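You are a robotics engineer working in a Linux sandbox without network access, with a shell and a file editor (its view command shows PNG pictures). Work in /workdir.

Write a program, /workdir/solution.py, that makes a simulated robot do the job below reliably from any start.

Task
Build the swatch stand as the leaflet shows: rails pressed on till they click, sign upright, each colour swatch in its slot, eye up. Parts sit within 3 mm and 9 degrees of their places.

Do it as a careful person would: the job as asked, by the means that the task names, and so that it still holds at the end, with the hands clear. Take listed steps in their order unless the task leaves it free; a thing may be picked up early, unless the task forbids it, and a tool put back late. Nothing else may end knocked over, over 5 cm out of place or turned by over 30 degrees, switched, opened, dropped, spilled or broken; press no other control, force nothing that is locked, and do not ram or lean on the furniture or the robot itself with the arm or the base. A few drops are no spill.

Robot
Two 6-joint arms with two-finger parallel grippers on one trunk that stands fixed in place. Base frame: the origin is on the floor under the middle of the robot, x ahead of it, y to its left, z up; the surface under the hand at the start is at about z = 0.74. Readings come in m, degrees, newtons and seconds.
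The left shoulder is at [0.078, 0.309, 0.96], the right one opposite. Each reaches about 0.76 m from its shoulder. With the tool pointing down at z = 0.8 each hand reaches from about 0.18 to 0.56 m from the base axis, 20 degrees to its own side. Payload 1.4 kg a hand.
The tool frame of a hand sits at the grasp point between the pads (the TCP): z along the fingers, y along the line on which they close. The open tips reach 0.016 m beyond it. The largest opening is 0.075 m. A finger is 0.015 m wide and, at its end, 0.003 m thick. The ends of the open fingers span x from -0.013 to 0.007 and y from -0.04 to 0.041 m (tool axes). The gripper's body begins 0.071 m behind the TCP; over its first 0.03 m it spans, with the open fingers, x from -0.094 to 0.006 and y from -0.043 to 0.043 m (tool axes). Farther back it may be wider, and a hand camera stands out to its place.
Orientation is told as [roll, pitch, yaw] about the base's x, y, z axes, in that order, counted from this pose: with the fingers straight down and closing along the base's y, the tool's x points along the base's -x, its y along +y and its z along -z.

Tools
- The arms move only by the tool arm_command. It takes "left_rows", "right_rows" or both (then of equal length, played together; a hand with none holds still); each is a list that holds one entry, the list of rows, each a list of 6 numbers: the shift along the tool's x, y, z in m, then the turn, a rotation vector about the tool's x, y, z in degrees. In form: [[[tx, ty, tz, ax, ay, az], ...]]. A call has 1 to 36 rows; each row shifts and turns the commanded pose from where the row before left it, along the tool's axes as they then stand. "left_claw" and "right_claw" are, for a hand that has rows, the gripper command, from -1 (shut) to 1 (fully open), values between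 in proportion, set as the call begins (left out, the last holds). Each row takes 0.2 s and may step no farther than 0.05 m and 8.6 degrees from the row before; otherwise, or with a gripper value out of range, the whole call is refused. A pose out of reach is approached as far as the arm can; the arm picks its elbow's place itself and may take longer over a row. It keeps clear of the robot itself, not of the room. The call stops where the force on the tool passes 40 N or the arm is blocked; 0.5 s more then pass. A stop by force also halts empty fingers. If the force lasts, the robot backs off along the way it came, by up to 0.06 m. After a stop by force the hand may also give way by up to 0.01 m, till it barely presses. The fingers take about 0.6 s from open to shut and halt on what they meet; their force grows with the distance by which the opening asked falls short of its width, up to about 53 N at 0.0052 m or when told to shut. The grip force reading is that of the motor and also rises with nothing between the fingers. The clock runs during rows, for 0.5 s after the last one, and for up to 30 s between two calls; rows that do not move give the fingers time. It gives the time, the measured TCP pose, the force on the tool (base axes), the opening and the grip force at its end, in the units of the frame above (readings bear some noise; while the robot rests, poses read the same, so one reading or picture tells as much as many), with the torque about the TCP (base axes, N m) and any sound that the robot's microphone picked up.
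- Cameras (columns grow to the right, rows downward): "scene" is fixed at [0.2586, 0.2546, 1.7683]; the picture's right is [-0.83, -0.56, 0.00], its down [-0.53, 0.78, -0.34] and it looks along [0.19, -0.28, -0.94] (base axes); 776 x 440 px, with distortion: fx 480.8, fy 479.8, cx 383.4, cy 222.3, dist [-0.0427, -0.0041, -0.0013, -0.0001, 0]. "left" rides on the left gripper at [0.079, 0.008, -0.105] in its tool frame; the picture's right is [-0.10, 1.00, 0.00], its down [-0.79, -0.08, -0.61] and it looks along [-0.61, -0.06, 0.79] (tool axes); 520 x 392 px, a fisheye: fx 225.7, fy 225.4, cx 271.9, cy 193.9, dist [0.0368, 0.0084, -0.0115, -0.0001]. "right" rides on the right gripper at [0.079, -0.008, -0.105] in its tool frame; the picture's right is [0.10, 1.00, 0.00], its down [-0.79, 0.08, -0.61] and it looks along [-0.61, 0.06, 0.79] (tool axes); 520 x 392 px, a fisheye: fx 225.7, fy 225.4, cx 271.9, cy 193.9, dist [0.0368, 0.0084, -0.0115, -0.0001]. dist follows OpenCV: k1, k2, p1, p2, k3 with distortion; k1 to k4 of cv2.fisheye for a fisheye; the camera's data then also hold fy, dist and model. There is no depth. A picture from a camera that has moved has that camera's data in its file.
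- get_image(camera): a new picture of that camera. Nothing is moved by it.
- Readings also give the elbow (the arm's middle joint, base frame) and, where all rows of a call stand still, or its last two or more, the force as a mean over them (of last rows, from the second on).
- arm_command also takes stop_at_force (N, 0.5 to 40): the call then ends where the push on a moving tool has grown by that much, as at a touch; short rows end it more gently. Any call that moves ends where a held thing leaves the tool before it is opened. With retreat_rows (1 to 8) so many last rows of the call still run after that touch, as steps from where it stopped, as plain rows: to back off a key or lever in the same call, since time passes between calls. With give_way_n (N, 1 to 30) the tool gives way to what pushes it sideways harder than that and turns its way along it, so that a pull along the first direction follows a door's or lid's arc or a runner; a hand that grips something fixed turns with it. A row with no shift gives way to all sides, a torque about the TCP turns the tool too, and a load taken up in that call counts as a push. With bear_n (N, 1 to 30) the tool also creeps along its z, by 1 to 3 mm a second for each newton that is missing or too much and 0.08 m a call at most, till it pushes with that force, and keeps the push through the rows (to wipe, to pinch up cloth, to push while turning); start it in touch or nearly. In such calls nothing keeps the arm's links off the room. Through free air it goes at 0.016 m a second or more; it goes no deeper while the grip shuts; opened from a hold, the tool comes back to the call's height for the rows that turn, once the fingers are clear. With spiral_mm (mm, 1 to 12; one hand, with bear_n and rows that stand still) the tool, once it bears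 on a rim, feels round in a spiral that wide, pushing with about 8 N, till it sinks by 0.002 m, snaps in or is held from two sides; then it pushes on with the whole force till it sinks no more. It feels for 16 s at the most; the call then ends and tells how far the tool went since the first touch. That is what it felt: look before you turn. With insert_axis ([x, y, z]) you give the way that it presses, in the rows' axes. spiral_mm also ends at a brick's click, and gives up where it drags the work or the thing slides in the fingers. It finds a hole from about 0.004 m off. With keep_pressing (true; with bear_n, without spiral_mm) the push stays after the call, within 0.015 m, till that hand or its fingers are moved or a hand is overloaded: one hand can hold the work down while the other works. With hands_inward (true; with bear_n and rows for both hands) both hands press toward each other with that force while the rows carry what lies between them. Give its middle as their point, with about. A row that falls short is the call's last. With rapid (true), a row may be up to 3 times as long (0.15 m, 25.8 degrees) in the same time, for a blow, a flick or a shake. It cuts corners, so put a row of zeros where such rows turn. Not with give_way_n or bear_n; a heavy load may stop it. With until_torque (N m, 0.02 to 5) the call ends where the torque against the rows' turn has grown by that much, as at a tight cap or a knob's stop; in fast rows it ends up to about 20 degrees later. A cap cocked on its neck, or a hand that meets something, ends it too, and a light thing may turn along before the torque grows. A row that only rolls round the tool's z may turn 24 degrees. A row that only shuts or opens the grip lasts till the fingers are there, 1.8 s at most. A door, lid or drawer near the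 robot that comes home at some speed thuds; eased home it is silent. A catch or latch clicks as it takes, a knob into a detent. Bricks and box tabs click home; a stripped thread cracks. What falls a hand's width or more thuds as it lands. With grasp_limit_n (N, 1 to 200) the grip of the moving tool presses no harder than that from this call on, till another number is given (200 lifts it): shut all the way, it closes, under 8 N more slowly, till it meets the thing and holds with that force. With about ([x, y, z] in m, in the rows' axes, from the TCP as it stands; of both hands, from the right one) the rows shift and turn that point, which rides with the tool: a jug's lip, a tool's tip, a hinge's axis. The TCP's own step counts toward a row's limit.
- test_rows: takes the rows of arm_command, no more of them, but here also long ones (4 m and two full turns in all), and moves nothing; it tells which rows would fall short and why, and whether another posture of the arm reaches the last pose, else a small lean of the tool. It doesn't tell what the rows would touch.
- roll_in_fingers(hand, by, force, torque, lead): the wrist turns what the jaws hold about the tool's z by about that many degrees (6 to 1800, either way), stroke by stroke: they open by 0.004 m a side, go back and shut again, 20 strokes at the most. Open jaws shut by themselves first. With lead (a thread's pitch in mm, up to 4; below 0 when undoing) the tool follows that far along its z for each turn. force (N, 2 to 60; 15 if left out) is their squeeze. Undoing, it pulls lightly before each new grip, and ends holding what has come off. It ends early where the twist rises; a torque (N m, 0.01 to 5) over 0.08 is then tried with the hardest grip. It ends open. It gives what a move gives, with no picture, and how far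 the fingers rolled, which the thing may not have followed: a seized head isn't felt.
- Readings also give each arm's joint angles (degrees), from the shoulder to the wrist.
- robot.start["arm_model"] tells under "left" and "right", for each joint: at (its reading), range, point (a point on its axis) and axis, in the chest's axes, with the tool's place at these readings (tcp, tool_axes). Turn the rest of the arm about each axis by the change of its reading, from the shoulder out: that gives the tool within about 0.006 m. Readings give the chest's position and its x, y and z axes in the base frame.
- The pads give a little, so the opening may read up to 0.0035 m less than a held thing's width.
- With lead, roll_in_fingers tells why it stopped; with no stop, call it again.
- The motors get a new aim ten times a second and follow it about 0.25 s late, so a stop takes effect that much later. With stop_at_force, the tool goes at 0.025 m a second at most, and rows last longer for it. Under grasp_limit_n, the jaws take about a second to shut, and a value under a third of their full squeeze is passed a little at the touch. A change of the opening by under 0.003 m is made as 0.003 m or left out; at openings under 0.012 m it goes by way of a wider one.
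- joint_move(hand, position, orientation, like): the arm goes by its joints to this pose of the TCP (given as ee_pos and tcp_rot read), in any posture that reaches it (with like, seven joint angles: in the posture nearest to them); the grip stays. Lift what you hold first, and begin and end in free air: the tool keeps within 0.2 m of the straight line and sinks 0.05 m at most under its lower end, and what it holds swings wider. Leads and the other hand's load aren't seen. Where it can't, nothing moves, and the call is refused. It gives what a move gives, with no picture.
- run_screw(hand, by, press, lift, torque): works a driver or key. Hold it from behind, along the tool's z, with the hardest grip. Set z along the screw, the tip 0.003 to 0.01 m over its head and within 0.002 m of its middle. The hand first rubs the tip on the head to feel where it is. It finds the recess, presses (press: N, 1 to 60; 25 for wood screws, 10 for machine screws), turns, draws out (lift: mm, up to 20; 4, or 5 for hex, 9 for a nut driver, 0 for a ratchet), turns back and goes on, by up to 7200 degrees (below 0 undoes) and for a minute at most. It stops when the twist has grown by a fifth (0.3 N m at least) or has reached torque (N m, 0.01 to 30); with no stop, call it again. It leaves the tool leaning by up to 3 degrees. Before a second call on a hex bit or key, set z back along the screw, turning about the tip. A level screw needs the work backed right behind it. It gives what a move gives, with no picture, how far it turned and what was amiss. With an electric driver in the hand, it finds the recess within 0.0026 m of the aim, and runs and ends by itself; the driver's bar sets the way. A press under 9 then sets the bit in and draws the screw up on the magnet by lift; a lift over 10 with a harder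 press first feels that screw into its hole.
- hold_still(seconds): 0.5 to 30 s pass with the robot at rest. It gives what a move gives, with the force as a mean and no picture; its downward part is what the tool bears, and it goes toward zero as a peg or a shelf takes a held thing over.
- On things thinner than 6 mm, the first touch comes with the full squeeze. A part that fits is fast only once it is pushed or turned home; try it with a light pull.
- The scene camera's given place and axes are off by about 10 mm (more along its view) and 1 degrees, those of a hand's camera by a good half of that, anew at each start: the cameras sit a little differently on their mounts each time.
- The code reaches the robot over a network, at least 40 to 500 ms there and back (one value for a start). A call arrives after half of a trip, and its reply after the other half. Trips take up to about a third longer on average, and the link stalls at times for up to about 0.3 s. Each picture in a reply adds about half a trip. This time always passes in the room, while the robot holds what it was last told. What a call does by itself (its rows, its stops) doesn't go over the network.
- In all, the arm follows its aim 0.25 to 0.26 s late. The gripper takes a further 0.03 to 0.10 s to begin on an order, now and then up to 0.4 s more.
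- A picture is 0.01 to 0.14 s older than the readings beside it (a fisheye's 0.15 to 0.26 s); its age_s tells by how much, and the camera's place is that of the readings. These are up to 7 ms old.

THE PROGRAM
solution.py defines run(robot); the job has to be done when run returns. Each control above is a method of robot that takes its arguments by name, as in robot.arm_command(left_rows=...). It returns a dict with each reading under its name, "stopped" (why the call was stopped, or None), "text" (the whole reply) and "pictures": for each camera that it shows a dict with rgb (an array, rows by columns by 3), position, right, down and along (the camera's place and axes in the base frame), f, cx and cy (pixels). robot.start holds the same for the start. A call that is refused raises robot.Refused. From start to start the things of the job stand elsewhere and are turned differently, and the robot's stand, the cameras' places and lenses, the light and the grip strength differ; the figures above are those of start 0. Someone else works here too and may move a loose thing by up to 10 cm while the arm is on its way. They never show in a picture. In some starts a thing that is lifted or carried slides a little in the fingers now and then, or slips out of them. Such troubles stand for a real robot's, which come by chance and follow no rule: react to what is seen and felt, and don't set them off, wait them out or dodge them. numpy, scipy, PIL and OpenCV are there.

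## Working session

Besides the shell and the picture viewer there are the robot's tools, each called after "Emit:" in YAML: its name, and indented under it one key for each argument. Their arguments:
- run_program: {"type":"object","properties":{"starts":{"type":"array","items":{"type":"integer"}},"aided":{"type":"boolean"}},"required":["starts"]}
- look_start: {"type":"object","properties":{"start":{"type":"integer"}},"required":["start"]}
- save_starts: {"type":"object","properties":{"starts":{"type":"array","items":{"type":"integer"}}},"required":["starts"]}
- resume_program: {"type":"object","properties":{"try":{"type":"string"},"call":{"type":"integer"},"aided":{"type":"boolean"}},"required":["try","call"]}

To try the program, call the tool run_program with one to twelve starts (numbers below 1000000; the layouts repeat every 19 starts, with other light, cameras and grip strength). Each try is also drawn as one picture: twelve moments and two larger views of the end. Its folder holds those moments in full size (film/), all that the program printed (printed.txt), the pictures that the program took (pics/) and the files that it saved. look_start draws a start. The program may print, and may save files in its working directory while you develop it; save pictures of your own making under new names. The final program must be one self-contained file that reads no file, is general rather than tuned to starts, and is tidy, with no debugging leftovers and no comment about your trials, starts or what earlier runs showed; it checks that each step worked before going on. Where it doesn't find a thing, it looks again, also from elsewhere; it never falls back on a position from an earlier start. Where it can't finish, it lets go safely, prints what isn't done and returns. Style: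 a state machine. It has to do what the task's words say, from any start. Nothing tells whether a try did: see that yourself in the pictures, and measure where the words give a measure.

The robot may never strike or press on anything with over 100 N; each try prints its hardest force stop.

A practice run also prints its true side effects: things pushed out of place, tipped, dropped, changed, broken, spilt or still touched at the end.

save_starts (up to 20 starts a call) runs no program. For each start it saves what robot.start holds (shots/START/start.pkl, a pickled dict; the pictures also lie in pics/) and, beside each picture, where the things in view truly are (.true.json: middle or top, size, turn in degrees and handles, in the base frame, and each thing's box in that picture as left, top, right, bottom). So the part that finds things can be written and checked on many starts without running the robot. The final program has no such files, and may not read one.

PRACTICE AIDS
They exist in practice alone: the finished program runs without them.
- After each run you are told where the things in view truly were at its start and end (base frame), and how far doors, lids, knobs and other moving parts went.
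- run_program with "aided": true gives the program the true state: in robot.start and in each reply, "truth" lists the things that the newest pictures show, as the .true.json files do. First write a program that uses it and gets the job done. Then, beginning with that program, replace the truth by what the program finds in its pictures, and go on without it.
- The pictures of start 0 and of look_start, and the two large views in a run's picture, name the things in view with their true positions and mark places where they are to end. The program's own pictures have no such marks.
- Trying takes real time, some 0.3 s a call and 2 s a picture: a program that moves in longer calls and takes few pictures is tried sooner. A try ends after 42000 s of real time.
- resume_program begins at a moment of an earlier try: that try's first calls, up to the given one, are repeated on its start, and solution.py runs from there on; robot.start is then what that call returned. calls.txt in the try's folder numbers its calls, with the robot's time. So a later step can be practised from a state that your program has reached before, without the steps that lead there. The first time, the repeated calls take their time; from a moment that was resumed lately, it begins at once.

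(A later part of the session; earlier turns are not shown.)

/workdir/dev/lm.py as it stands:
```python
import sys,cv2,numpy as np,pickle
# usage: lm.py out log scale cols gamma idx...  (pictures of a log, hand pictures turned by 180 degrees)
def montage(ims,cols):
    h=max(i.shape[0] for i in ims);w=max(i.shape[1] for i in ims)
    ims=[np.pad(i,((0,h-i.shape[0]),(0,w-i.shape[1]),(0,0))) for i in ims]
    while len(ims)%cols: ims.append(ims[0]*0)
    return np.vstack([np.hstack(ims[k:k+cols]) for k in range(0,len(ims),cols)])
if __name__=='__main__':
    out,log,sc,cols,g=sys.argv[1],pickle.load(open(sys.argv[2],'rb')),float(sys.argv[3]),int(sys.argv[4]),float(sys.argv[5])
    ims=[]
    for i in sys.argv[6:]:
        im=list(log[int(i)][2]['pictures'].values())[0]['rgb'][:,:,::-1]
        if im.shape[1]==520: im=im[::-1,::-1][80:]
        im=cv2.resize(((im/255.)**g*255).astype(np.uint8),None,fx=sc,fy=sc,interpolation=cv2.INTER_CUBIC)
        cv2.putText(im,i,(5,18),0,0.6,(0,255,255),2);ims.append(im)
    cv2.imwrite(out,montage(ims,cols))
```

Emit:
run_program:
  starts: [234,235,236,237,238,239,240,241,242,243,244,245]

```text
start 234: the program ran to its end; ended at 1383 s after 529 calls; force stops 0; side effects: none; picture: runs/031_start234/film.png
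truly, at the start (base frame, m): swatch stand plinth middle [0.466, 0.036, 0.753], turned -174.0 degrees; colour swatch middle [0.438, -0.326, 0.769], turned -93.0 degrees; colour swatch middle [0.495, 0.425, 0.769], turned -90.0 degrees; colour swatch middle [0.495, 0.285, 0.769], turned -90.0 degrees; colour swatch middle [0.507, -0.19, 0.769], turned -93.0 degrees; colour swatch middle [0.447, -0.186, 0.769], turned -93.0 degrees; colour swatch middle [0.495, 0.355, 0.769], turned -90.0 degrees; colour swatch middle [0.435, 0.355, 0.769], turned -90.0 degrees; colour swatch middle [0.435, 0.425, 0.769], turned -90.0 degrees; colour swatch middle [0.502, -0.26, 0.769], turned -93.0 degrees; colour swatch middle [0.435, 0.285, 0.769], turned -90.0 degrees; colour swatch middle [0.442, -0.256, 0.769], turned -93.0 degrees; colour swatch middle [0.498, -0.33, 0.769], turned -93.0 degrees; header sign middle [0.627, -0.267, 0.808], turned -93.0 degrees; low rail middle [0.555, 0.355, 0.752], turned -90.0 degrees; middle rail middle [0.562, -0.263, 0.76], turned -93.0 degrees
truly, at the end (base frame, m): swatch stand plinth middle [0.355, 0.011, 0.753], turned -177.0 degrees; colour swatch middle [0.411, 0.076, 0.784], turned 2.0 degrees; colour swatch middle [0.372, 0.074, 0.784], turned -178.0 degrees; colour swatch middle [0.332, 0.072, 0.784], turned -177.0 degrees; colour swatch middle [0.291, 0.069, 0.784], turned -177.0 degrees; colour swatch middle [0.414, 0.028, 0.8], turned -177.0 degrees; colour swatch middle [0.374, 0.026, 0.8], turned -178.0 degrees; colour swatch middle [0.334, 0.024, 0.8], turned -177.0 degrees; colour swatch middle [0.295, 0.021, 0.8], turned -177.0 degrees; colour swatch middle [0.416, -0.02, 0.816], turned -178.0 degrees; colour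 swatch middle [0.376, -0.022, 0.816], turned -177.0 degrees; colour swatch middle [0.336, -0.024, 0.816], turned -177.0 degrees; colour swatch middle [0.297, -0.027, 0.816], turned 3.0 degrees; header sign middle [0.36, -0.067, 0.817], turned -177.0 degrees; low rail middle [0.352, 0.073, 0.761], turned -177.0 degrees; middle rail middle [0.354, 0.025, 0.769], turned -177.0 degrees

start 235: the program ran to its end; ended at 2159 s after 746 calls; force stops 0; side effects: none; picture: runs/031_start235/film.png
truly, at the start (base frame, m): swatch stand plinth middle [0.542, 0.029, 0.753], turned -104.0 degrees; colour swatch middle [0.485, -0.325, 0.769], turned -90.0 degrees; colour swatch middle [0.545, 0.405, 0.769], turned -87.0 degrees; colour swatch middle [0.553, 0.265, 0.769], turned -87.0 degrees; colour swatch middle [0.545, -0.185, 0.769], turned -90.0 degrees; colour swatch middle [0.485, -0.185, 0.769], turned -90.0 degrees; colour swatch middle [0.549, 0.335, 0.769], turned -87.0 degrees; colour swatch middle [0.489, 0.331, 0.769], turned -87.0 degrees; colour swatch middle [0.485, 0.401, 0.769], turned -87.0 degrees; colour swatch middle [0.545, -0.255, 0.769], turned -90.0 degrees; colour swatch middle [0.494, 0.261, 0.769], turned -87.0 degrees; colour swatch middle [0.485, -0.255, 0.769], turned -90.0 degrees; colour swatch middle [0.545, -0.325, 0.769], turned -90.0 degrees; header sign middle [0.67, -0.255, 0.808], turned -90.0 degrees; low rail middle [0.609, 0.339, 0.752], turned -87.0 degrees; middle rail middle [0.605, -0.255, 0.76], turned -90.0 degrees
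truly, at the end (base frame, m): swatch stand plinth middle [0.347, -0.005, 0.753], turned -180.0 degrees; colour swatch middle [0.406, 0.059, 0.784], turned 0.0 degrees; colour swatch middle [0.367, 0.057, 0.784], turned -180.0 degrees; colour swatch middle [0.326, 0.057, 0.784], turned 1.0 degrees; colour swatch middle [0.286, 0.055, 0.784], turned -180.0 degrees; colour swatch middle [0.408, 0.009, 0.8], turned 180.0 degrees; colour swatch middle [0.367, 0.009, 0.8], turned 1.0 degrees; colour swatch middle [0.328, 0.009, 0.8], turned 0.0 degrees; colour swatch middle [0.287, 0.009, 0.8], turned -179.0 degrees; colour swatch middle [0.407, -0.038, 0.816], turned -180.0 degrees; colour swatch middle [0.367, -0.039, 0.816], turned 1.0 degrees; colour swatch middle [0.327, -0.039, 0.816], turned -179.0 degrees; colour swatch middle [0.287, -0.039, 0.816], turned 0.0 degrees; header sign middle [0.348, -0.079, 0.817], turned -180.0 degrees; low rail middle [0.347, 0.057, 0.761], turned -180.0 degrees; middle rail middle [0.347, 0.009, 0.769], turned -180.0 degrees

start 236: the program ran to its end; ended at 1529 s after 577 calls; force stops 0; side effects: none; picture: runs/031_start236/film.png
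truly, at the start (base frame, m): swatch stand plinth middle [0.547, 0.051, 0.753], turned -179.0 degrees; colour swatch middle [0.485, -0.325, 0.769], turned -90.0 degrees; colour swatch middle [0.551, 0.41, 0.769], turned -93.0 degrees; colour swatch middle [0.545, 0.27, 0.769], turned -93.0 degrees; colour swatch middle [0.545, -0.185, 0.769], turned -90.0 degrees; colour swatch middle [0.485, -0.185, 0.769], turned -90.0 degrees; colour swatch middle [0.548, 0.34, 0.769], turned -93.0 degrees; colour swatch middle [0.488, 0.343, 0.769], turned -93.0 degrees; colour swatch middle [0.491, 0.413, 0.769], turned -93.0 degrees; colour swatch middle [0.545, -0.255, 0.769], turned -90.0 degrees; colour swatch middle [0.485, 0.273, 0.769], turned -93.0 degrees; colour swatch middle [0.485, -0.255, 0.769], turned -90.0 degrees; colour swatch middle [0.545, -0.325, 0.769], turned -90.0 degrees; header sign middle [0.67, -0.255, 0.808], turned -90.0 degrees; low rail middle [0.608, 0.337, 0.752], turned -93.0 degrees; middle rail middle [0.578, -0.245, 0.755], turned 88.0 degrees
truly, at the end (base frame, m): swatch stand plinth middle [0.362, 0.004, 0.753], turned -179.0 degrees; colour swatch middle [0.42, 0.068, 0.784], turned 2.0 degrees; colour swatch middle [0.38, 0.066, 0.784], turned -178.0 degrees; colour swatch middle [0.34, 0.067, 0.784], turned 1.0 degrees; colour swatch middle [0.3, 0.064, 0.784], turned -179.0 degrees; colour swatch middle [0.421, 0.019, 0.8], turned -179.0 degrees; colour swatch middle [0.381, 0.018, 0.8], turned -178.0 degrees; colour swatch middle [0.341, 0.017, 0.8], turned -179.0 degrees; colour swatch middle [0.302, 0.015, 0.8], turned -179.0 degrees; colour swatch middle [0.423, -0.029, 0.816], turned -178.0 degrees; colour swatch middle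 [0.382, -0.03, 0.816], turned 2.0 degrees; colour swatch middle [0.343, -0.031, 0.816], turned -179.0 degrees; colour swatch middle [0.302, -0.032, 0.816], turned 1.0 degrees; header sign middle [0.364, -0.074, 0.817], turned -179.0 degrees; low rail middle [0.36, 0.066, 0.761], turned -179.0 degrees; middle rail middle [0.362, 0.018, 0.769], turned -179.0 degrees

start 237: the program ran to its end; ended at 1581 s after 554 calls; force stops 0; side effects: none; picture: runs/031_start237/film.png
truly, at the start (base frame, m): swatch stand plinth middle [0.545, -0.062, 0.753], turned -175.0 degrees; colour swatch middle [0.485, -0.425, 0.769], turned -90.0 degrees; colour swatch middle [0.548, 0.303, 0.769], turned -86.0 degrees; colour swatch middle [0.557, 0.164, 0.769], turned -86.0 degrees; colour swatch middle [0.545, -0.285, 0.769], turned -90.0 degrees; colour swatch middle [0.485, -0.285, 0.769], turned -90.0 degrees; colour swatch middle [0.552, 0.234, 0.769], turned -86.0 degrees; colour swatch middle [0.493, 0.23, 0.769], turned -86.0 degrees; colour swatch middle [0.488, 0.3, 0.769], turned -86.0 degrees; colour swatch middle [0.545, -0.355, 0.769], turned -90.0 degrees; colour swatch middle [0.497, 0.16, 0.769], turned -86.0 degrees; colour swatch middle [0.485, -0.355, 0.769], turned -90.0 degrees; colour swatch middle [0.545, -0.425, 0.769], turned -90.0 degrees; header sign middle [0.67, -0.355, 0.808], turned -90.0 degrees; low rail middle [0.605, 0.23, 0.752], turned 99.0 degrees; middle rail middle [0.605, -0.355, 0.76], turned -90.0 degrees
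truly, at the end (base frame, m): swatch stand plinth middle [0.358, -0.022, 0.753], turned 179.0 degrees; colour swatch middle [0.418, 0.041, 0.784], turned -1.0 degrees; colour swatch middle [0.378, 0.04, 0.784], turned -1.0 degrees; colour swatch middle [0.339, 0.04, 0.784], turned -1.0 degrees; colour swatch middle [0.299, 0.04, 0.784], turned 179.0 degrees; colour swatch middle [0.418, -0.009, 0.8], turned 180.0 degrees; colour swatch middle [0.378, -0.009, 0.8], turned 0.0 degrees; colour swatch middle [0.338, -0.008, 0.8], turned 0.0 degrees; colour swatch middle [0.299, -0.008, 0.8], turned -1.0 degrees; colour swatch middle [0.418, -0.056, 0.816], turned -1.0 degrees; colour swatch middle [0.377, -0.057, 0.816], turned 0.0 degrees; colour swatch middle [0.338, -0.056, 0.816], turned 0.0 degrees; colour swatch middle [0.298, -0.056, 0.816], turned 0.0 degrees; header sign middle [0.358, -0.104, 0.817], turned 179.0 degrees; low rail middle [0.359, 0.04, 0.761], turned 179.0 degrees; middle rail middle [0.358, -0.008, 0.769], turned -1.0 degrees

start 238: the program ran to its end; ended at 1298 s after 547 calls; force stops 0; side effects: none; picture: runs/031_start238/film.png
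truly, at the start (base frame, m): swatch stand plinth middle [0.488, 0.06, 0.753], turned 24.0 degrees; colour swatch middle [0.435, -0.325, 0.769], turned -90.0 degrees; colour swatch middle [0.495, 0.425, 0.769], turned -90.0 degrees; colour swatch middle [0.495, 0.285, 0.769], turned -90.0 degrees; colour swatch middle [0.495, -0.185, 0.769], turned -90.0 degrees; colour swatch middle [0.435, -0.185, 0.769], turned -90.0 degrees; colour swatch middle [0.495, 0.355, 0.769], turned -90.0 degrees; colour swatch middle [0.435, 0.355, 0.769], turned -90.0 degrees; colour swatch middle [0.435, 0.425, 0.769], turned -90.0 degrees; colour swatch middle [0.495, -0.255, 0.769], turned -90.0 degrees; colour swatch middle [0.435, 0.285, 0.769], turned -90.0 degrees; colour swatch middle [0.435, -0.255, 0.769], turned -90.0 degrees; colour swatch middle [0.495, -0.325, 0.769], turned -90.0 degrees; header sign middle [0.62, -0.255, 0.808], turned -90.0 degrees; low rail middle [0.555, 0.355, 0.752], turned -90.0 degrees; middle rail middle [0.555, -0.255, 0.76], turned -90.0 degrees
truly, at the end (base frame, m): swatch stand plinth middle [0.35, 0.019, 0.753], turned -179.0 degrees; colour swatch middle [0.409, 0.082, 0.784], turned 0.0 degrees; colour swatch middle [0.37, 0.081, 0.784], turned 180.0 degrees; colour swatch middle [0.33, 0.081, 0.784], turned 0.0 degrees; colour swatch middle [0.289, 0.08, 0.784], turned -179.0 degrees; colour swatch middle [0.41, 0.034, 0.8], turned -179.0 degrees; colour swatch middle [0.37, 0.033, 0.8], turned -179.0 degrees; colour swatch middle [0.331, 0.033, 0.8], turned -180.0 degrees; colour swatch middle [0.29, 0.03, 0.8], turned -179.0 degrees; colour swatch middle [0.41, -0.015, 0.816], turned -179.0 degrees; colour swatch middle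 [0.37, -0.014, 0.816], turned 1.0 degrees; colour swatch middle [0.33, -0.015, 0.816], turned 180.0 degrees; colour swatch middle [0.291, -0.015, 0.816], turned 0.0 degrees; header sign middle [0.352, -0.059, 0.817], turned -179.0 degrees; low rail middle [0.35, 0.081, 0.761], turned -179.0 degrees; middle rail middle [0.35, 0.033, 0.769], turned -179.0 degrees

start 239: the program ran to its end; ended at 1322 s after 555 calls; force stops 0; side effects: none; picture: runs/031_start239/film.png
truly, at the start (base frame, m): swatch stand plinth middle [0.47, 0.087, 0.753], turned 171.0 degrees; colour swatch middle [0.435, -0.325, 0.769], turned -90.0 degrees; colour swatch middle [0.495, 0.425, 0.769], turned -90.0 degrees; colour swatch middle [0.495, 0.285, 0.769], turned -90.0 degrees; colour swatch middle [0.495, -0.185, 0.769], turned -90.0 degrees; colour swatch middle [0.435, -0.185, 0.769], turned -90.0 degrees; colour swatch middle [0.495, 0.355, 0.769], turned -90.0 degrees; colour swatch middle [0.435, 0.355, 0.769], turned -90.0 degrees; colour swatch middle [0.435, 0.425, 0.769], turned -90.0 degrees; colour swatch middle [0.495, -0.255, 0.769], turned -90.0 degrees; colour swatch middle [0.435, 0.285, 0.769], turned -90.0 degrees; colour swatch middle [0.435, -0.255, 0.769], turned -90.0 degrees; colour swatch middle [0.495, -0.325, 0.769], turned -90.0 degrees; header sign middle [0.62, -0.255, 0.808], turned -90.0 degrees; low rail middle [0.563, 0.358, 0.752], turned 83.0 degrees; middle rail middle [0.532, -0.276, 0.755], turned -94.0 degrees
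truly, at the end (base frame, m): swatch stand plinth middle [0.356, 0.011, 0.753], turned -179.0 degrees; colour swatch middle [0.416, 0.074, 0.784], turned 0.0 degrees; colour swatch middle [0.376, 0.073, 0.784], turned 179.0 degrees; colour swatch middle [0.335, 0.073, 0.784], turned -1.0 degrees; colour swatch middle [0.295, 0.073, 0.784], turned 179.0 degrees; colour swatch middle [0.416, 0.026, 0.8], turned 180.0 degrees; colour swatch middle [0.375, 0.026, 0.8], turned -180.0 degrees; colour swatch middle [0.335, 0.025, 0.8], turned -180.0 degrees; colour swatch middle [0.296, 0.025, 0.8], turned -179.0 degrees; colour swatch middle [0.416, -0.021, 0.816], turned -180.0 degrees; colour swatch middle [0.376, -0.022, 0.816], turned 0.0 degrees; colour swatch middle [0.337, -0.023, 0.816], turned -180.0 degrees; colour swatch middle [0.296, -0.024, 0.816], turned 0.0 degrees; header sign middle [0.357, -0.067, 0.817], turned -179.0 degrees; low rail middle [0.355, 0.073, 0.761], turned 1.0 degrees; middle rail middle [0.356, 0.025, 0.769], turned -179.0 degrees

start 240: the program ran to its end; ended at 1425 s after 568 calls; force stops 0; side effects: none; picture: runs/031_start240/film.png
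truly, at the start (base frame, m): swatch stand plinth middle [0.521, -0.056, 0.753], turned -30.0 degrees; colour swatch middle [0.485, -0.425, 0.769], turned -90.0 degrees; colour swatch middle [0.545, 0.325, 0.769], turned -90.0 degrees; colour swatch middle [0.545, 0.185, 0.769], turned -90.0 degrees; colour swatch middle [0.545, -0.285, 0.769], turned -90.0 degrees; colour swatch middle [0.485, -0.285, 0.769], turned -90.0 degrees; colour swatch middle [0.545, 0.255, 0.769], turned -90.0 degrees; colour swatch middle [0.485, 0.255, 0.769], turned -90.0 degrees; colour swatch middle [0.485, 0.325, 0.769], turned -90.0 degrees; colour swatch middle [0.545, -0.355, 0.769], turned -90.0 degrees; colour swatch middle [0.485, 0.185, 0.769], turned -90.0 degrees; colour swatch middle [0.485, -0.355, 0.769], turned -90.0 degrees; colour swatch middle [0.545, -0.425, 0.769], turned -90.0 degrees; header sign middle [0.67, -0.355, 0.808], turned -90.0 degrees; low rail middle [0.605, 0.255, 0.752], turned -90.0 degrees; middle rail middle [0.613, -0.364, 0.755], turned 73.0 degrees
truly, at the end (base frame, m): swatch stand plinth middle [0.355, -0.021, 0.753], turned 179.0 degrees; colour swatch middle [0.416, 0.04, 0.784], turned -1.0 degrees; colour swatch middle [0.375, 0.04, 0.784], turned 179.0 degrees; colour swatch middle [0.336, 0.041, 0.784], turned -2.0 degrees; colour swatch middle [0.295, 0.039, 0.784], turned 179.0 degrees; colour swatch middle [0.415, -0.008, 0.8], turned 179.0 degrees; colour swatch middle [0.375, -0.008, 0.8], turned 0.0 degrees; colour swatch middle [0.335, -0.007, 0.8], turned -1.0 degrees; colour swatch middle [0.295, -0.006, 0.8], turned 179.0 degrees; colour swatch middle [0.415, -0.056, 0.816], turned -1.0 degrees; colour swatch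 middle [0.374, -0.056, 0.816], turned 0.0 degrees; colour swatch middle [0.335, -0.055, 0.816], turned -1.0 degrees; colour swatch middle [0.294, -0.054, 0.816], turned 0.0 degrees; header sign middle [0.354, -0.099, 0.817], turned 179.0 degrees; low rail middle [0.356, 0.041, 0.761], turned -1.0 degrees; middle rail middle [0.355, -0.007, 0.769], turned 179.0 degrees

start 241: the program ran to its end; ended at 1422 s after 551 calls; force stops 0; side effects: none; picture: runs/031_start241/film.png
truly, at the start (base frame, m): swatch stand plinth middle [0.501, 0.082, 0.753], turned 151.0 degrees; colour swatch middle [0.436, -0.277, 0.769], turned -93.0 degrees; colour swatch middle [0.495, 0.475, 0.769], turned -90.0 degrees; colour swatch middle [0.495, 0.335, 0.769], turned -90.0 degrees; colour swatch middle [0.504, -0.14, 0.769], turned -93.0 degrees; colour swatch middle [0.444, -0.137, 0.769], turned -93.0 degrees; colour swatch middle [0.495, 0.405, 0.769], turned -90.0 degrees; colour swatch middle [0.435, 0.405, 0.769], turned -90.0 degrees; colour swatch middle [0.435, 0.475, 0.769], turned -90.0 degrees; colour swatch middle [0.5, -0.21, 0.769], turned -93.0 degrees; colour swatch middle [0.435, 0.335, 0.769], turned -90.0 degrees; colour swatch middle [0.44, -0.207, 0.769], turned -93.0 degrees; colour swatch middle [0.496, -0.28, 0.769], turned -93.0 degrees; header sign middle [0.625, -0.217, 0.808], turned -93.0 degrees; low rail middle [0.555, 0.405, 0.752], turned -90.0 degrees; middle rail middle [0.56, -0.214, 0.76], turned -93.0 degrees
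truly, at the end (base frame, m): swatch stand plinth middle [0.335, 0.053, 0.753], turned -179.0 degrees; colour swatch middle [0.393, 0.117, 0.784], turned -179.0 degrees; colour swatch middle [0.353, 0.116, 0.784], turned -180.0 degrees; colour swatch middle [0.313, 0.115, 0.784], turned -180.0 degrees; colour swatch middle [0.273, 0.114, 0.784], turned -179.0 degrees; colour swatch middle [0.394, 0.069, 0.8], turned -179.0 degrees; colour swatch middle [0.354, 0.068, 0.8], turned -179.0 degrees; colour swatch middle [0.314, 0.067, 0.8], turned -179.0 degrees; colour swatch middle [0.274, 0.068, 0.8], turned -179.0 degrees; colour swatch middle [0.395, 0.021, 0.816], turned -179.0 degrees; colour swatch middle [0.355, 0.018, 0.816], turned -179.0 degrees; colour swatch middle [0.315, 0.019, 0.816], turned -179.0 degrees; colour swatch middle [0.276, 0.018, 0.816], turned -179.0 degrees; header sign middle [0.337, -0.025, 0.817], turned -179.0 degrees; low rail middle [0.333, 0.115, 0.761], turned -179.0 degrees; middle rail middle [0.334, 0.067, 0.769], turned -179.0 degrees

start 242: the program ran to its end; ended at 1255 s after 540 calls; force stops 0; side effects: none; picture: runs/031_start242/film.png
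truly, at the start (base frame, m): swatch stand plinth middle [0.487, -0.071, 0.753], turned -14.0 degrees; colour swatch middle [0.435, -0.425, 0.769], turned -90.0 degrees; colour swatch middle [0.507, 0.323, 0.769], turned -92.0 degrees; colour swatch middle [0.503, 0.183, 0.769], turned -92.0 degrees; colour swatch middle [0.495, -0.285, 0.769], turned -90.0 degrees; colour swatch middle [0.435, -0.285, 0.769], turned -90.0 degrees; colour swatch middle [0.505, 0.253, 0.769], turned -92.0 degrees; colour swatch middle [0.445, 0.255, 0.769], turned -92.0 degrees; colour swatch middle [0.447, 0.325, 0.769], turned -92.0 degrees; colour swatch middle [0.495, -0.355, 0.769], turned -90.0 degrees; colour swatch middle [0.443, 0.185, 0.769], turned -92.0 degrees; colour swatch middle [0.435, -0.355, 0.769], turned -90.0 degrees; colour swatch middle [0.495, -0.425, 0.769], turned -90.0 degrees; header sign middle [0.62, -0.355, 0.808], turned -90.0 degrees; low rail middle [0.565, 0.252, 0.752], turned -92.0 degrees; middle rail middle [0.555, -0.355, 0.76], turned -90.0 degrees
truly, at the end (base frame, m): swatch stand plinth middle [0.35, -0.02, 0.753], turned 179.0 degrees; colour swatch middle [0.411, 0.042, 0.784], turned -1.0 degrees; colour swatch middle [0.371, 0.043, 0.784], turned 179.0 degrees; colour swatch middle [0.331, 0.042, 0.784], turned -1.0 degrees; colour swatch middle [0.291, 0.043, 0.784], turned 179.0 degrees; colour swatch middle [0.411, -0.007, 0.8], turned 179.0 degrees; colour swatch middle [0.371, -0.006, 0.8], turned -1.0 degrees; colour swatch middle [0.33, -0.006, 0.8], turned -1.0 degrees; colour swatch middle [0.29, -0.005, 0.8], turned 179.0 degrees; colour swatch middle [0.41, -0.055, 0.816], turned 0.0 degrees; colour swatch middle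 [0.37, -0.054, 0.816], turned 0.0 degrees; colour swatch middle [0.331, -0.054, 0.816], turned 0.0 degrees; colour swatch middle [0.29, -0.054, 0.816], turned -1.0 degrees; header sign middle [0.35, -0.098, 0.817], turned 179.0 degrees; low rail middle [0.351, 0.042, 0.761], turned -1.0 degrees; middle rail middle [0.351, -0.006, 0.769], turned -1.0 degrees

start 243: the program ran to its end; ended at 1355 s after 546 calls; force stops 0; side effects: none; picture: runs/031_start243/film.png
truly, at the start (base frame, m): swatch stand plinth middle [0.496, 0.007, 0.753], turned 39.0 degrees; colour swatch middle [0.435, -0.375, 0.769], turned -90.0 degrees; colour swatch middle [0.495, 0.375, 0.769], turned -90.0 degrees; colour swatch middle [0.495, 0.235, 0.769], turned -90.0 degrees; colour swatch middle [0.495, -0.235, 0.769], turned -90.0 degrees; colour swatch middle [0.435, -0.235, 0.769], turned -90.0 degrees; colour swatch middle [0.495, 0.305, 0.769], turned -90.0 degrees; colour swatch middle [0.435, 0.305, 0.769], turned -90.0 degrees; colour swatch middle [0.435, 0.375, 0.769], turned -90.0 degrees; colour swatch middle [0.495, -0.305, 0.769], turned -90.0 degrees; colour swatch middle [0.435, 0.235, 0.769], turned -90.0 degrees; colour swatch middle [0.435, -0.305, 0.769], turned -90.0 degrees; colour swatch middle [0.495, -0.375, 0.769], turned -90.0 degrees; header sign middle [0.62, -0.305, 0.808], turned -90.0 degrees; low rail middle [0.555, 0.305, 0.752], turned -90.0 degrees; middle rail middle [0.555, -0.305, 0.76], turned -90.0 degrees
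truly, at the end (base frame, m): swatch stand plinth middle [0.36, 0.005, 0.753], turned 179.0 degrees; colour swatch middle [0.421, 0.066, 0.784], turned -1.0 degrees; colour swatch middle [0.381, 0.067, 0.784], turned 179.0 degrees; colour swatch middle [0.496, 0.235, 0.769], turned -90.0 degrees; colour swatch middle [0.495, -0.235, 0.769], turned -90.0 degrees; colour swatch middle [0.421, 0.018, 0.8], turned 179.0 degrees; colour swatch middle [0.38, 0.019, 0.8], turned 0.0 degrees; colour swatch middle [0.34, 0.017, 0.8], turned -1.0 degrees; colour swatch middle [0.3, 0.02, 0.8], turned -180.0 degrees; colour swatch middle [0.419, -0.03, 0.816], turned -1.0 degrees; colour swatch middle [0.38, -0.029, 0.816], turned -1.0 degrees; colour swatch middle [0.34, -0.029, 0.816], turned -1.0 degrees; colour swatch middle [0.3, -0.029, 0.816], turned -1.0 degrees; header sign middle [0.62, -0.305, 0.808], turned -90.0 degrees; low rail middle [0.361, 0.067, 0.761], turned -1.0 degrees; middle rail middle [0.36, 0.019, 0.769], turned -1.0 degrees
Not done: orange swatch, yellow swatch, pink swatch, sign

start 244: the program ran to its end; ended at 1433 s after 606 calls; force stops 0; side effects: none; picture: runs/031_start244/film.png
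truly, at the start (base frame, m): swatch stand plinth middle [0.562, 0.046, 0.753], turned -132.0 degrees; colour swatch middle [0.485, -0.325, 0.769], turned -90.0 degrees; colour swatch middle [0.551, 0.419, 0.769], turned -87.0 degrees; colour swatch middle [0.558, 0.279, 0.769], turned -87.0 degrees; colour swatch middle [0.545, -0.185, 0.769], turned -90.0 degrees; colour swatch middle [0.485, -0.185, 0.769], turned -90.0 degrees; colour swatch middle [0.555, 0.349, 0.769], turned -87.0 degrees; colour swatch middle [0.495, 0.346, 0.769], turned -87.0 degrees; colour swatch middle [0.491, 0.416, 0.769], turned -87.0 degrees; colour swatch middle [0.545, -0.255, 0.769], turned -90.0 degrees; colour swatch middle [0.498, 0.276, 0.769], turned -87.0 degrees; colour swatch middle [0.485, -0.255, 0.769], turned -90.0 degrees; colour swatch middle [0.545, -0.325, 0.769], turned -90.0 degrees; header sign middle [0.67, -0.255, 0.808], turned -90.0 degrees; low rail middle [0.615, 0.352, 0.752], turned -87.0 degrees; middle rail middle [0.605, -0.255, 0.76], turned -90.0 degrees
truly, at the end (base frame, m): swatch stand plinth middle [0.346, 0.007, 0.753], turned -178.0 degrees; colour swatch middle [0.403, 0.07, 0.784], turned 2.0 degrees; colour swatch middle [0.364, 0.069, 0.784], turned -179.0 degrees; colour swatch middle [0.323, 0.068, 0.784], turned 1.0 degrees; colour swatch middle [0.283, 0.067, 0.784], turned -178.0 degrees; colour swatch middle [0.405, 0.022, 0.8], turned -178.0 degrees; colour swatch middle [0.365, 0.021, 0.8], turned -178.0 degrees; colour swatch middle [0.325, 0.02, 0.8], turned -178.0 degrees; colour swatch middle [0.285, 0.019, 0.8], turned -178.0 degrees; colour swatch middle [0.406, -0.026, 0.816], turned -178.0 degrees; colour swatch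 middle [0.366, -0.026, 0.816], turned 2.0 degrees; colour swatch middle [0.326, -0.028, 0.816], turned -179.0 degrees; colour swatch middle [0.287, -0.029, 0.816], turned 2.0 degrees; header sign middle [0.349, -0.075, 0.817], turned -178.0 degrees; low rail middle [0.344, 0.069, 0.761], turned -178.0 degrees; middle rail middle [0.345, 0.021, 0.769], turned -178.0 degrees

start 245: the program ran to its end; ended at 7720 s after 2363 calls; force stops 0; side effects: none; picture: runs/031_start245/film.png
truly, at the start (base frame, m): swatch stand plinth middle [0.454, 0.006, 0.753], turned -80.0 degrees; colour swatch middle [0.435, -0.375, 0.769], turned -90.0 degrees; colour swatch middle [0.504, 0.366, 0.769], turned -91.0 degrees; colour swatch middle [0.501, 0.226, 0.769], turned -91.0 degrees; colour swatch middle [0.495, -0.235, 0.769], turned -90.0 degrees; colour swatch middle [0.435, -0.235, 0.769], turned -90.0 degrees; colour swatch middle [0.502, 0.296, 0.769], turned -91.0 degrees; colour swatch middle [0.442, 0.297, 0.769], turned -91.0 degrees; colour swatch middle [0.444, 0.367, 0.769], turned -91.0 degrees; colour swatch middle [0.495, -0.305, 0.769], turned -90.0 degrees; colour swatch middle [0.441, 0.227, 0.769], turned -91.0 degrees; colour swatch middle [0.435, -0.305, 0.769], turned -90.0 degrees; colour swatch middle [0.495, -0.375, 0.769], turned -90.0 degrees; header sign middle [0.62, -0.305, 0.808], turned -90.0 degrees; low rail middle [0.562, 0.295, 0.752], turned -91.0 degrees; middle rail middle [0.524, -0.301, 0.755], turned 92.0 degrees
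truly, at the end (base frame, m): swatch stand plinth middle [0.347, 0.003, 0.753], turned 179.0 degrees; colour swatch middle [0.408, 0.067, 0.784], turned -1.0 degrees; colour swatch middle [0.368, 0.067, 0.784], turned 179.0 degrees; colour swatch middle [0.328, 0.066, 0.784], turned -1.0 degrees; colour swatch middle [0.288, 0.068, 0.784], turned 179.0 degrees; colour swatch middle [0.408, 0.019, 0.8], turned 179.0 degrees; colour swatch middle [0.368, 0.019, 0.8], turned 179.0 degrees; colour swatch middle [0.288, 0.018, 0.8], turned 179.0 degrees; colour swatch middle [0.262, 0.046, 0.78], turned -151.0 degrees; colour swatch middle [0.407, -0.031, 0.816], turned -1.0 degrees; colour swatch middle [0.367, -0.029, 0.816], turned -1.0 degrees; colour swatch middle [0.327, -0.033, 0.816], turned -1.0 degrees; colour swatch middle [0.287, -0.032, 0.816], turned -1.0 degrees; header sign middle [0.347, -0.075, 0.817], turned 180.0 degrees; low rail middle [0.348, 0.065, 0.761], turned 179.0 degrees; middle rail middle [0.348, 0.017, 0.769], turned 179.0 degrees
Not done: blue swatch
```

```bash
cd /workdir; python3 dev/sm.py 031 | cut -c1-1000
```

```text
** 031_start234
 draw-p ; 42 lowR l in9.4 f4.1 <snap>. ; 93 highR l in8.9 f1.8 <snap> ; 120 whit r in9.1 f1.3 |0.87 z-0. r-1.4 ; 147 grey l in7.6 f-0.3 |0.73 z0.1 r-0.2...... ; 334 red r in10.1 f0.9 |0.89 z-1.1 r-2.6. ; 387 yell l in7.3 f0.2 |0.87 z-0.6 r-2.. draw-t ; 453 sign r |0.93 z-0.6 r-0.6 draw-t i.54/-1.3,,,,,,,,,,,,
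end 529 t 1383.0 cpu 145.18 plinth [362.8   2.3 740.7] -179.26
** 031_start235
 draw-p draw-p.... ; 168 grey l in8.2 f0.4 |0.72 z-0.4 r-0.8.. ; 252 gree r in4.4 |0.89 z-1.3 r-2.9 ; 280 teal l in7.7 f0.8 |0.88 z-0.3 r-1.1.. ; 363 red r in8.3 f-0.3 |0.85 z-0.8 r-1.1 ; 389 oran l in9.6 f1. |0.9 z-0.1 r-1.6 ; 417 yell l in8.6 f2.1 |0.86 z0.2 r-1.. draw-t ; 490 sign r |0.93 z-1.2 r2.5 draw-t,,, i.0/0. !535 inspect: the grey swatch has left its place!~~~~~~~ !545 search: the grey swatch is not to be seen!~~~~~~~ !598 search: the grey swatch is not to be seen!~~~~~~~ !651 search: the grey swatch is not to be seen!~ loc grey swatch 0.52 |0.42 z-0.4 r1.3,,,,, i.52/-1.8,,,,,,,
end 746 t 2158.4 cpu 171.26 plinth [343.2  -2.1 741.3] -178.97
** 031_start236
 draw-p !30 draw_plinth: the plinth has moved! draw-p ; 50 lowR l in8.8 f2.7 <snap> ; 80 middR r..... ; 245 blac r in8.1 f1.2 |0.89 z-1.6 r-1.4 ; 272 gree r in7.3 f-0.1 |0.88 z-1.2 r-3.1 ; 300 teal l in7.6 f0.3 |0.87 z-0.6 r-2.3.. ; 377 red r in8.3 f0.5 |0.9 z-1.1 r-3. ; 405 oran l in8.5 f1.3 |0.86 z-0.3 r-1.5.. draw-t ; 506 sign r |0.92 z-0.6 r-0.5 draw-t,,,,,,,,,,,,,
end 577 t 1528.5 cpu 122.09 plinth [356.1   9.6 741.5] -177.83
** 031_start237
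 !24 find_plinth: the plinth has moved! draw-p draw-p.. ; 113 highR l in9.2 f2.4 <snap>..... ; 276 teal l in7.6 f0.3 |0.89 z-1. r-3.2 ; 304 blue l in8.4 f0.5 |0.89 z-0.2 r-2...... draw-t ; 481 sign r |0.92 z-0.1 r-3.6 draw-t,,,,,,,,,,,,,
end 554 t 1580.6 cpu 99.79 plinth [350.9 -25.7 741.3] 178.3
** 031_start238
 draw-p draw-p..... ; 189 brow r in7.9 f0.7 |0.88 z-0.4 r0.7. ; 245 gree r in8.3 f-1.1 |0.88 z-1. r0.3.. ; 325 purp l in8.8 f2. |0.86 z-0.5 r-1.7.... draw-t ; 473 sign r |0.91 z-1.2 r-1. draw-t,,,,,,,,,,,,,
end 547 t 1298.4 cpu 115.84 plinth [347.1   8.6 741.2] 179.34
** 031_start239
 draw-p !30 draw_plinth: the plinth has moved! draw-p... ; 145 whit r in9.6 f0.8 |0.77 z-0.2 r1.4.. ; 228 blac r in8.8 f2.2 |0.88 z-0.9 r-3.8. ; 283 teal l in8.3 f0.9 |0.87 z-1. r-2.9..... ; 443 pink r in7.9 f0.9 |0.76 z0.5 r-0.1 draw-t ; 484 sign r |0.92 z-0.9 r-0.8 draw-t,,,,,,,,,,,,,
end 555 t 1321.9 cpu 110.2 plinth [344.9  11.6 740.3] -179.75
** 031_start240
 draw-p draw-p........ ; 287 teal l in8.7 f1. |0.87 z-0.8 r-1.7. ; 342 purp l in8.5 f1.8 |0.86 z-0.5 r-1.5. ; 398 oran l in8.3 f0.6 |0.87 z-0.7 r-1.8.. draw-t ; 495 sign r |0.91 z-0.9 r-0.9 draw-t,,, i.55/-1.4,,,,,,,,,
end 568 t 1424.7 cpu 117.61 plinth [348.7 -17.6 741.5] 178.98
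** 031_start241
 draw-p draw-p... ; 138 whit r in7.2 f0. |0.87 z-0.2 r-2.6..... ; 302 blue l in9.4 f4.1 |0.86 z-0.6 r0.2. ; 356 red r in10.4 f0.6 |0.87 z-1. r-2.7. ; 412 yell l in7.7 f3.3 |0.85 z-0.9 r-3.2. draw-t ; 480 sign r |0.92 z-1. r-0.7 draw-t,,,,,,,,,,,,,
end 551 t 1421.4 cpu 107.39 plinth [339.5  56.3 741. ] -178.03
** 031_start242
 draw-p draw-p... ; 133 whit r in7.7 f-0.3 |0.87 z-0.3 r-1.5.. ; 210 blac r in7.7 f0.8 |0.87 z-1. r-1.4.. ; 289 blue l in7.3 f0.3 |0.9 z-0.7 r-2.1.. ; 370 oran l in5.7 f-1.5 |0.87 z-0.5 r-3. ; 398 yell l in7.1 f0.1 |0.86 z-0.9 r-2.9. draw-t ; 465 sign r |0.9 z-1.4 r-1.2 draw-t,,, i.58/-1.,,,,,,,,,
end 540 t 1255.0 cpu 113.45 plinth [349.8 -24.6 740.9] 178.36
** 031_start243
 draw-p... ; 124 whit r in6.6 f-0.6 |0.89 z-0.6 r0.2 ; 152 grey l in7.2 f0.9 |0.88 z-1.1 r-0.8. ; 206 blac r in7.7 f1. |0.81 z-1.4 r-1.8. ; 259 teal l in8.8 f0.6 |0.88 z-1.1 r-0.6 ; 288 blue l in5.4 f0.7 |0.89 z0.2 r-2.5 ; 317 purp l in7.2 f1.3 |0.79 z0. r0.3 ; 343 red r in8.7 f-0. |0.78 z-0.4 r-2.4 ; 371 oran l in0. |0.0 z-0. r0. !395 check: the orange swatch is not in its place! loc orange swatch 0.53 ; 406 oran l !406 pick: the orange swatch is not where it was! loc orange swatch 0.55 ; 422 oran l !422 pick: the orange swatch is not where it was! loc orange swatch 0.54 ; 438 oran l in0.2 |0.0 z-0. r0. !464 check: the orange swatch is not in its place! loc orange swatch 0.58 |0.0 z-0. r0. !475 check: the orange swatch is not in its place! loc orange swatch 0.57 |0.0 z0. r0. !485 check: the orange swatch is not in its place! loc orange swatch 0.51 |0.0 z0. r0. !495 check: the orange swa ... s place!
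end 546 t 1355.1 cpu 119.07 plinth [354.2   4.9 741.2] 179.83
** 031_start244
 draw-p draw-p.. ; 113 highR l in8.9 f3.2 <snap> ; 142 whit r in7.5 f0.6 |0.87 z-0.4 r-1.9 ; 171 grey l in7. f-0.5 |0.74 z0.1 r0.3 ; 200 brow r in8.6 f1.2 |0.88 z-0.8 r-0..... ; 338 purp l in7.6 f0.2 |0.87 z-0.7 r-1.9.. ; 424 yell l in7.6 f0.7 |0.86 z-1.2 r-2.9. draw-t ; 496 sign r !515 lead_in: the sign's corner does not find the slot! |0.88 z-0.6 r-4.2 draw-t,,,,,,,,,,,,,
end 606 t 1432.6 cpu 116.93 plinth [358.9   8.7 742. ] -178.26
** 031_start245
~~~~ loc high rail 0.55 draw-p draw-p... ; 195 whit r in8. f-0.6 |0.88 z-0.6 r0.1..... ; 355 blue l in8.1 f0.5 |0.92 z-0.9 r-2... ; 432 oran l in1. |0.0 z-0. r0. !455 check: the orange swatch is not in its place! loc orange swatch 0.53. ; 494 yell l in0.6 |0.0 z0. r0. !521 check: the yellow swatch is not in its place!~~~~~~~ !525 search: the yellow swatch is not to be seen! loc yellow swatch 0.52 |0.0 z-0. r0. !583 check: the yellow swatch is not in its place!~~ loc yellow swatch 0.56 |0.0 z0. r0. !607 check: the yellow swatch is not in its place!~~ loc yellow swatch 0.54 |0.0 z0. r0. !631 check: the yellow swatch is not in its place!~~~ loc yellow swatch 0.51 ; 662 yell r in8.4 f-0.3 |0.63 z0. r-0.6. draw-t ; 734 sign r |0.82 z-1.4 r-0.9 draw-t i.7/-6.1 !782 inspect: the white swatch has left its place! loc white swatch 0.66 ; 793 whit l in9.5 f1.2 |0.77 z0.4 r-1.4,,,,, i.52/-0.9,,, i.0 ... e seen!
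end 2363 t 7720.0 cpu 757.66 plinth [340.1   5.7 741.4] -179.9
```

```bash
cd /workdir; awk '/^== 371 pick/,/^== 406 /' runs/031_start243/say.txt | cut -c1-150 | grep -v " to \[" | head -60; python3 dev/pv.py 031_start243 2.6 4 c75 383 384 386 395 031_start245 445 455 521 031_start235 535
```

```text
== 371 pick t 884.0 cpu 82.93
  # grasp orange swatch 0.0 left 20.0 [  0.  14. 180.  20.   0.   8.]
   see 374 tray+ 0.87 OK 601 d [ 0.2  0.4 -0.3] [ 0.1 -0.  -0. ]
   see 374 orange swatch 0.75 OK 30 d [ 0.   0.2 -0.2] [ 0.  -0.2 -0.5]
   see 376 tray+ 0.82 OK 615 d [ 0.4 -0.1 -0.3] [ 0. -0. -0.]
   see 376 orange swatch 0.72 OK 36 d [-0.1  0.2 -0.2] [-0.   0.1 -0.3]
   see 379 tray+ 0.78 OK 531 d [ 0.3  0.3 -0.3] [ 0.1 -0.  -0. ]
   see 379 orange swatch 0.66 OK 47 d [-0.  0. -0.] [ 0.   0.  -0.1]
   380 l play  [486.4 375.7 794.5] F [-0.3, -0.4, 1.1] op 3.0  
== 382 next_part t 911.1 cpu 83.66
== 382 carry t 911.1 cpu 83.66
   see 385 plinth+ 0.75 OK 847 d [ 0.3 -0.5 -0. ] [-0.1 -0.   0. ]
   see 385 orange swatch 0.82 OK 34 d [-1.2  1.9 -0.1] [ 0.3 -0.2  0.2]
   see 386 plinth+ 0.71 OK 1119 d [-0.1  0.6 -0.2] [0.1 0.1 0.2]
   see 386 plinth+ 0.71 OK 1119 d [-0.1  0.6 -0.1] [0.1 0.1 0.3]
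   see 386 orange swatch 0.38 FAIL 32 d [0. 0. 0.] [0. 0. 0.]
   see 388 plinth+ 0.76 OK 846 d [-0.1  0.1  0.1] [ 0.  0. -0.]
   see 388 orange swatch 0.77 OK 17 d [-0.2  0.5 -1. ] [ 0.1 -0.1  0.2]
   see 389 plinth+ 0.68 OK 1225 d [-0.2 -0.4 -0.1] [-0.1  0.1  0.2]
   see 389 plinth+ 0.68 OK 1218 d [-0.2 -0.4 -0.2] [-0.1  0.1  0.2]
   see 389 orange swatch 0.28 FAIL 34 d [0. 0. 0.] [0. 0. 0.]
== 389 insert t 923.4 cpu 85.58
   see 391 plinth+ 0.68 OK 1168 d [ 0.  -0.4 -0. ] [-0.1  0.  -0. ]
   see 391 plinth+ 0.67 OK 1156 d [ 0.1 -0.4 -0.1] [-0.  0. -0.]
   see 391 orange swatch 0.29 FAIL 38 d [0. 0. 0.] [0. 0. 0.]
  # off [-0.3 -0.6 13.6 -0.   0.1  0.3]
  # in [-0.2  0.4  0.   0.3 -0.1 -0. ]
== 392 feel t 931.3 cpu 86.22
== 392 release t 931.3 cpu 86.23
  # let go [-0.1  0.3 -0.1  0.3 -0.1 -0. ]
   394 l play  [373.9  67.8 811.5] F [-0.6, 0.2, -0.1] op 18.1  
== 395 check t 937.0 cpu 86.24
   see 397 tray+ 0.54 FAIL 857 d [0. 0. 0.] [0. 0. 0.]
   see 397 plinth+ 0.69 OK 650 d [-0.1  0.7 -0.6] [0.1 0.1 0.1]
   see 397 plinth+ 0.68 OK 648 d [-0.1  0.7 -0.6] [0.1 0.1 0. ]
   see 397 orange swatch 0.2 FAIL 26 d [0. 0. 0.] [0. 0. 0.]
  # left 0.0 [ 0. -0. -0.  0.  0.  0.]
  # TROUBLE the orange swatch is not in its place
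== 397 back_off t 941.4 cpu 86.91
== 399 search t 950.3 cpu 86.96
   see 401 tray+ 0.46 OK 331 d [-0.3  0.6 -0.7] [-0.   0.   0.1]
   see 401 tray+ 0.42 OK 75 d [-1.5 -0.7  0.9] [-0.1  0.  -0.1]
   see 401 plinth+ 0.69 OK 801 d [ 0.3 -0.2 -0.2] [ 0.  -0.   0.2]
   see 403 tray+ 0.91 OK 346 d [-0.1 -1.4 -0.7] [-0.1  0.1 -0.1]
   see 403 tray+ 0.53 OK 419 d [ 0.7 -0.5  1.4] [-0.1 -0.   0.1]
   see 403 plinth+ 0.75 OK 1205 d [ 0.1  0.1 -0.2] [ 0. -0. -0.]
   see 406 tray+ 0.41 OK 260 d [ 1.4 -3.7 -0.6] [-0.6 -0.2  0.1]
   see 406 tray+ 0.57 OK 134 d [-0.3  0.   1.2] [-0.  0. -0.]
   see 406 plinth+ 0.22 FAIL 707 d [0. 0. 0.] [0. 0. 0.]
   hunt 406 orange swatch 0.53 [377.7  66.5 754.8] 173.89 up [-0.1  0.   1. ]
  # located orange swatch 0.53 [377.7  66.5 754.8] 173.89 [-0.1  0.   1. ]
== 406 draw_plinth t 971.5 cpu 88.33
```

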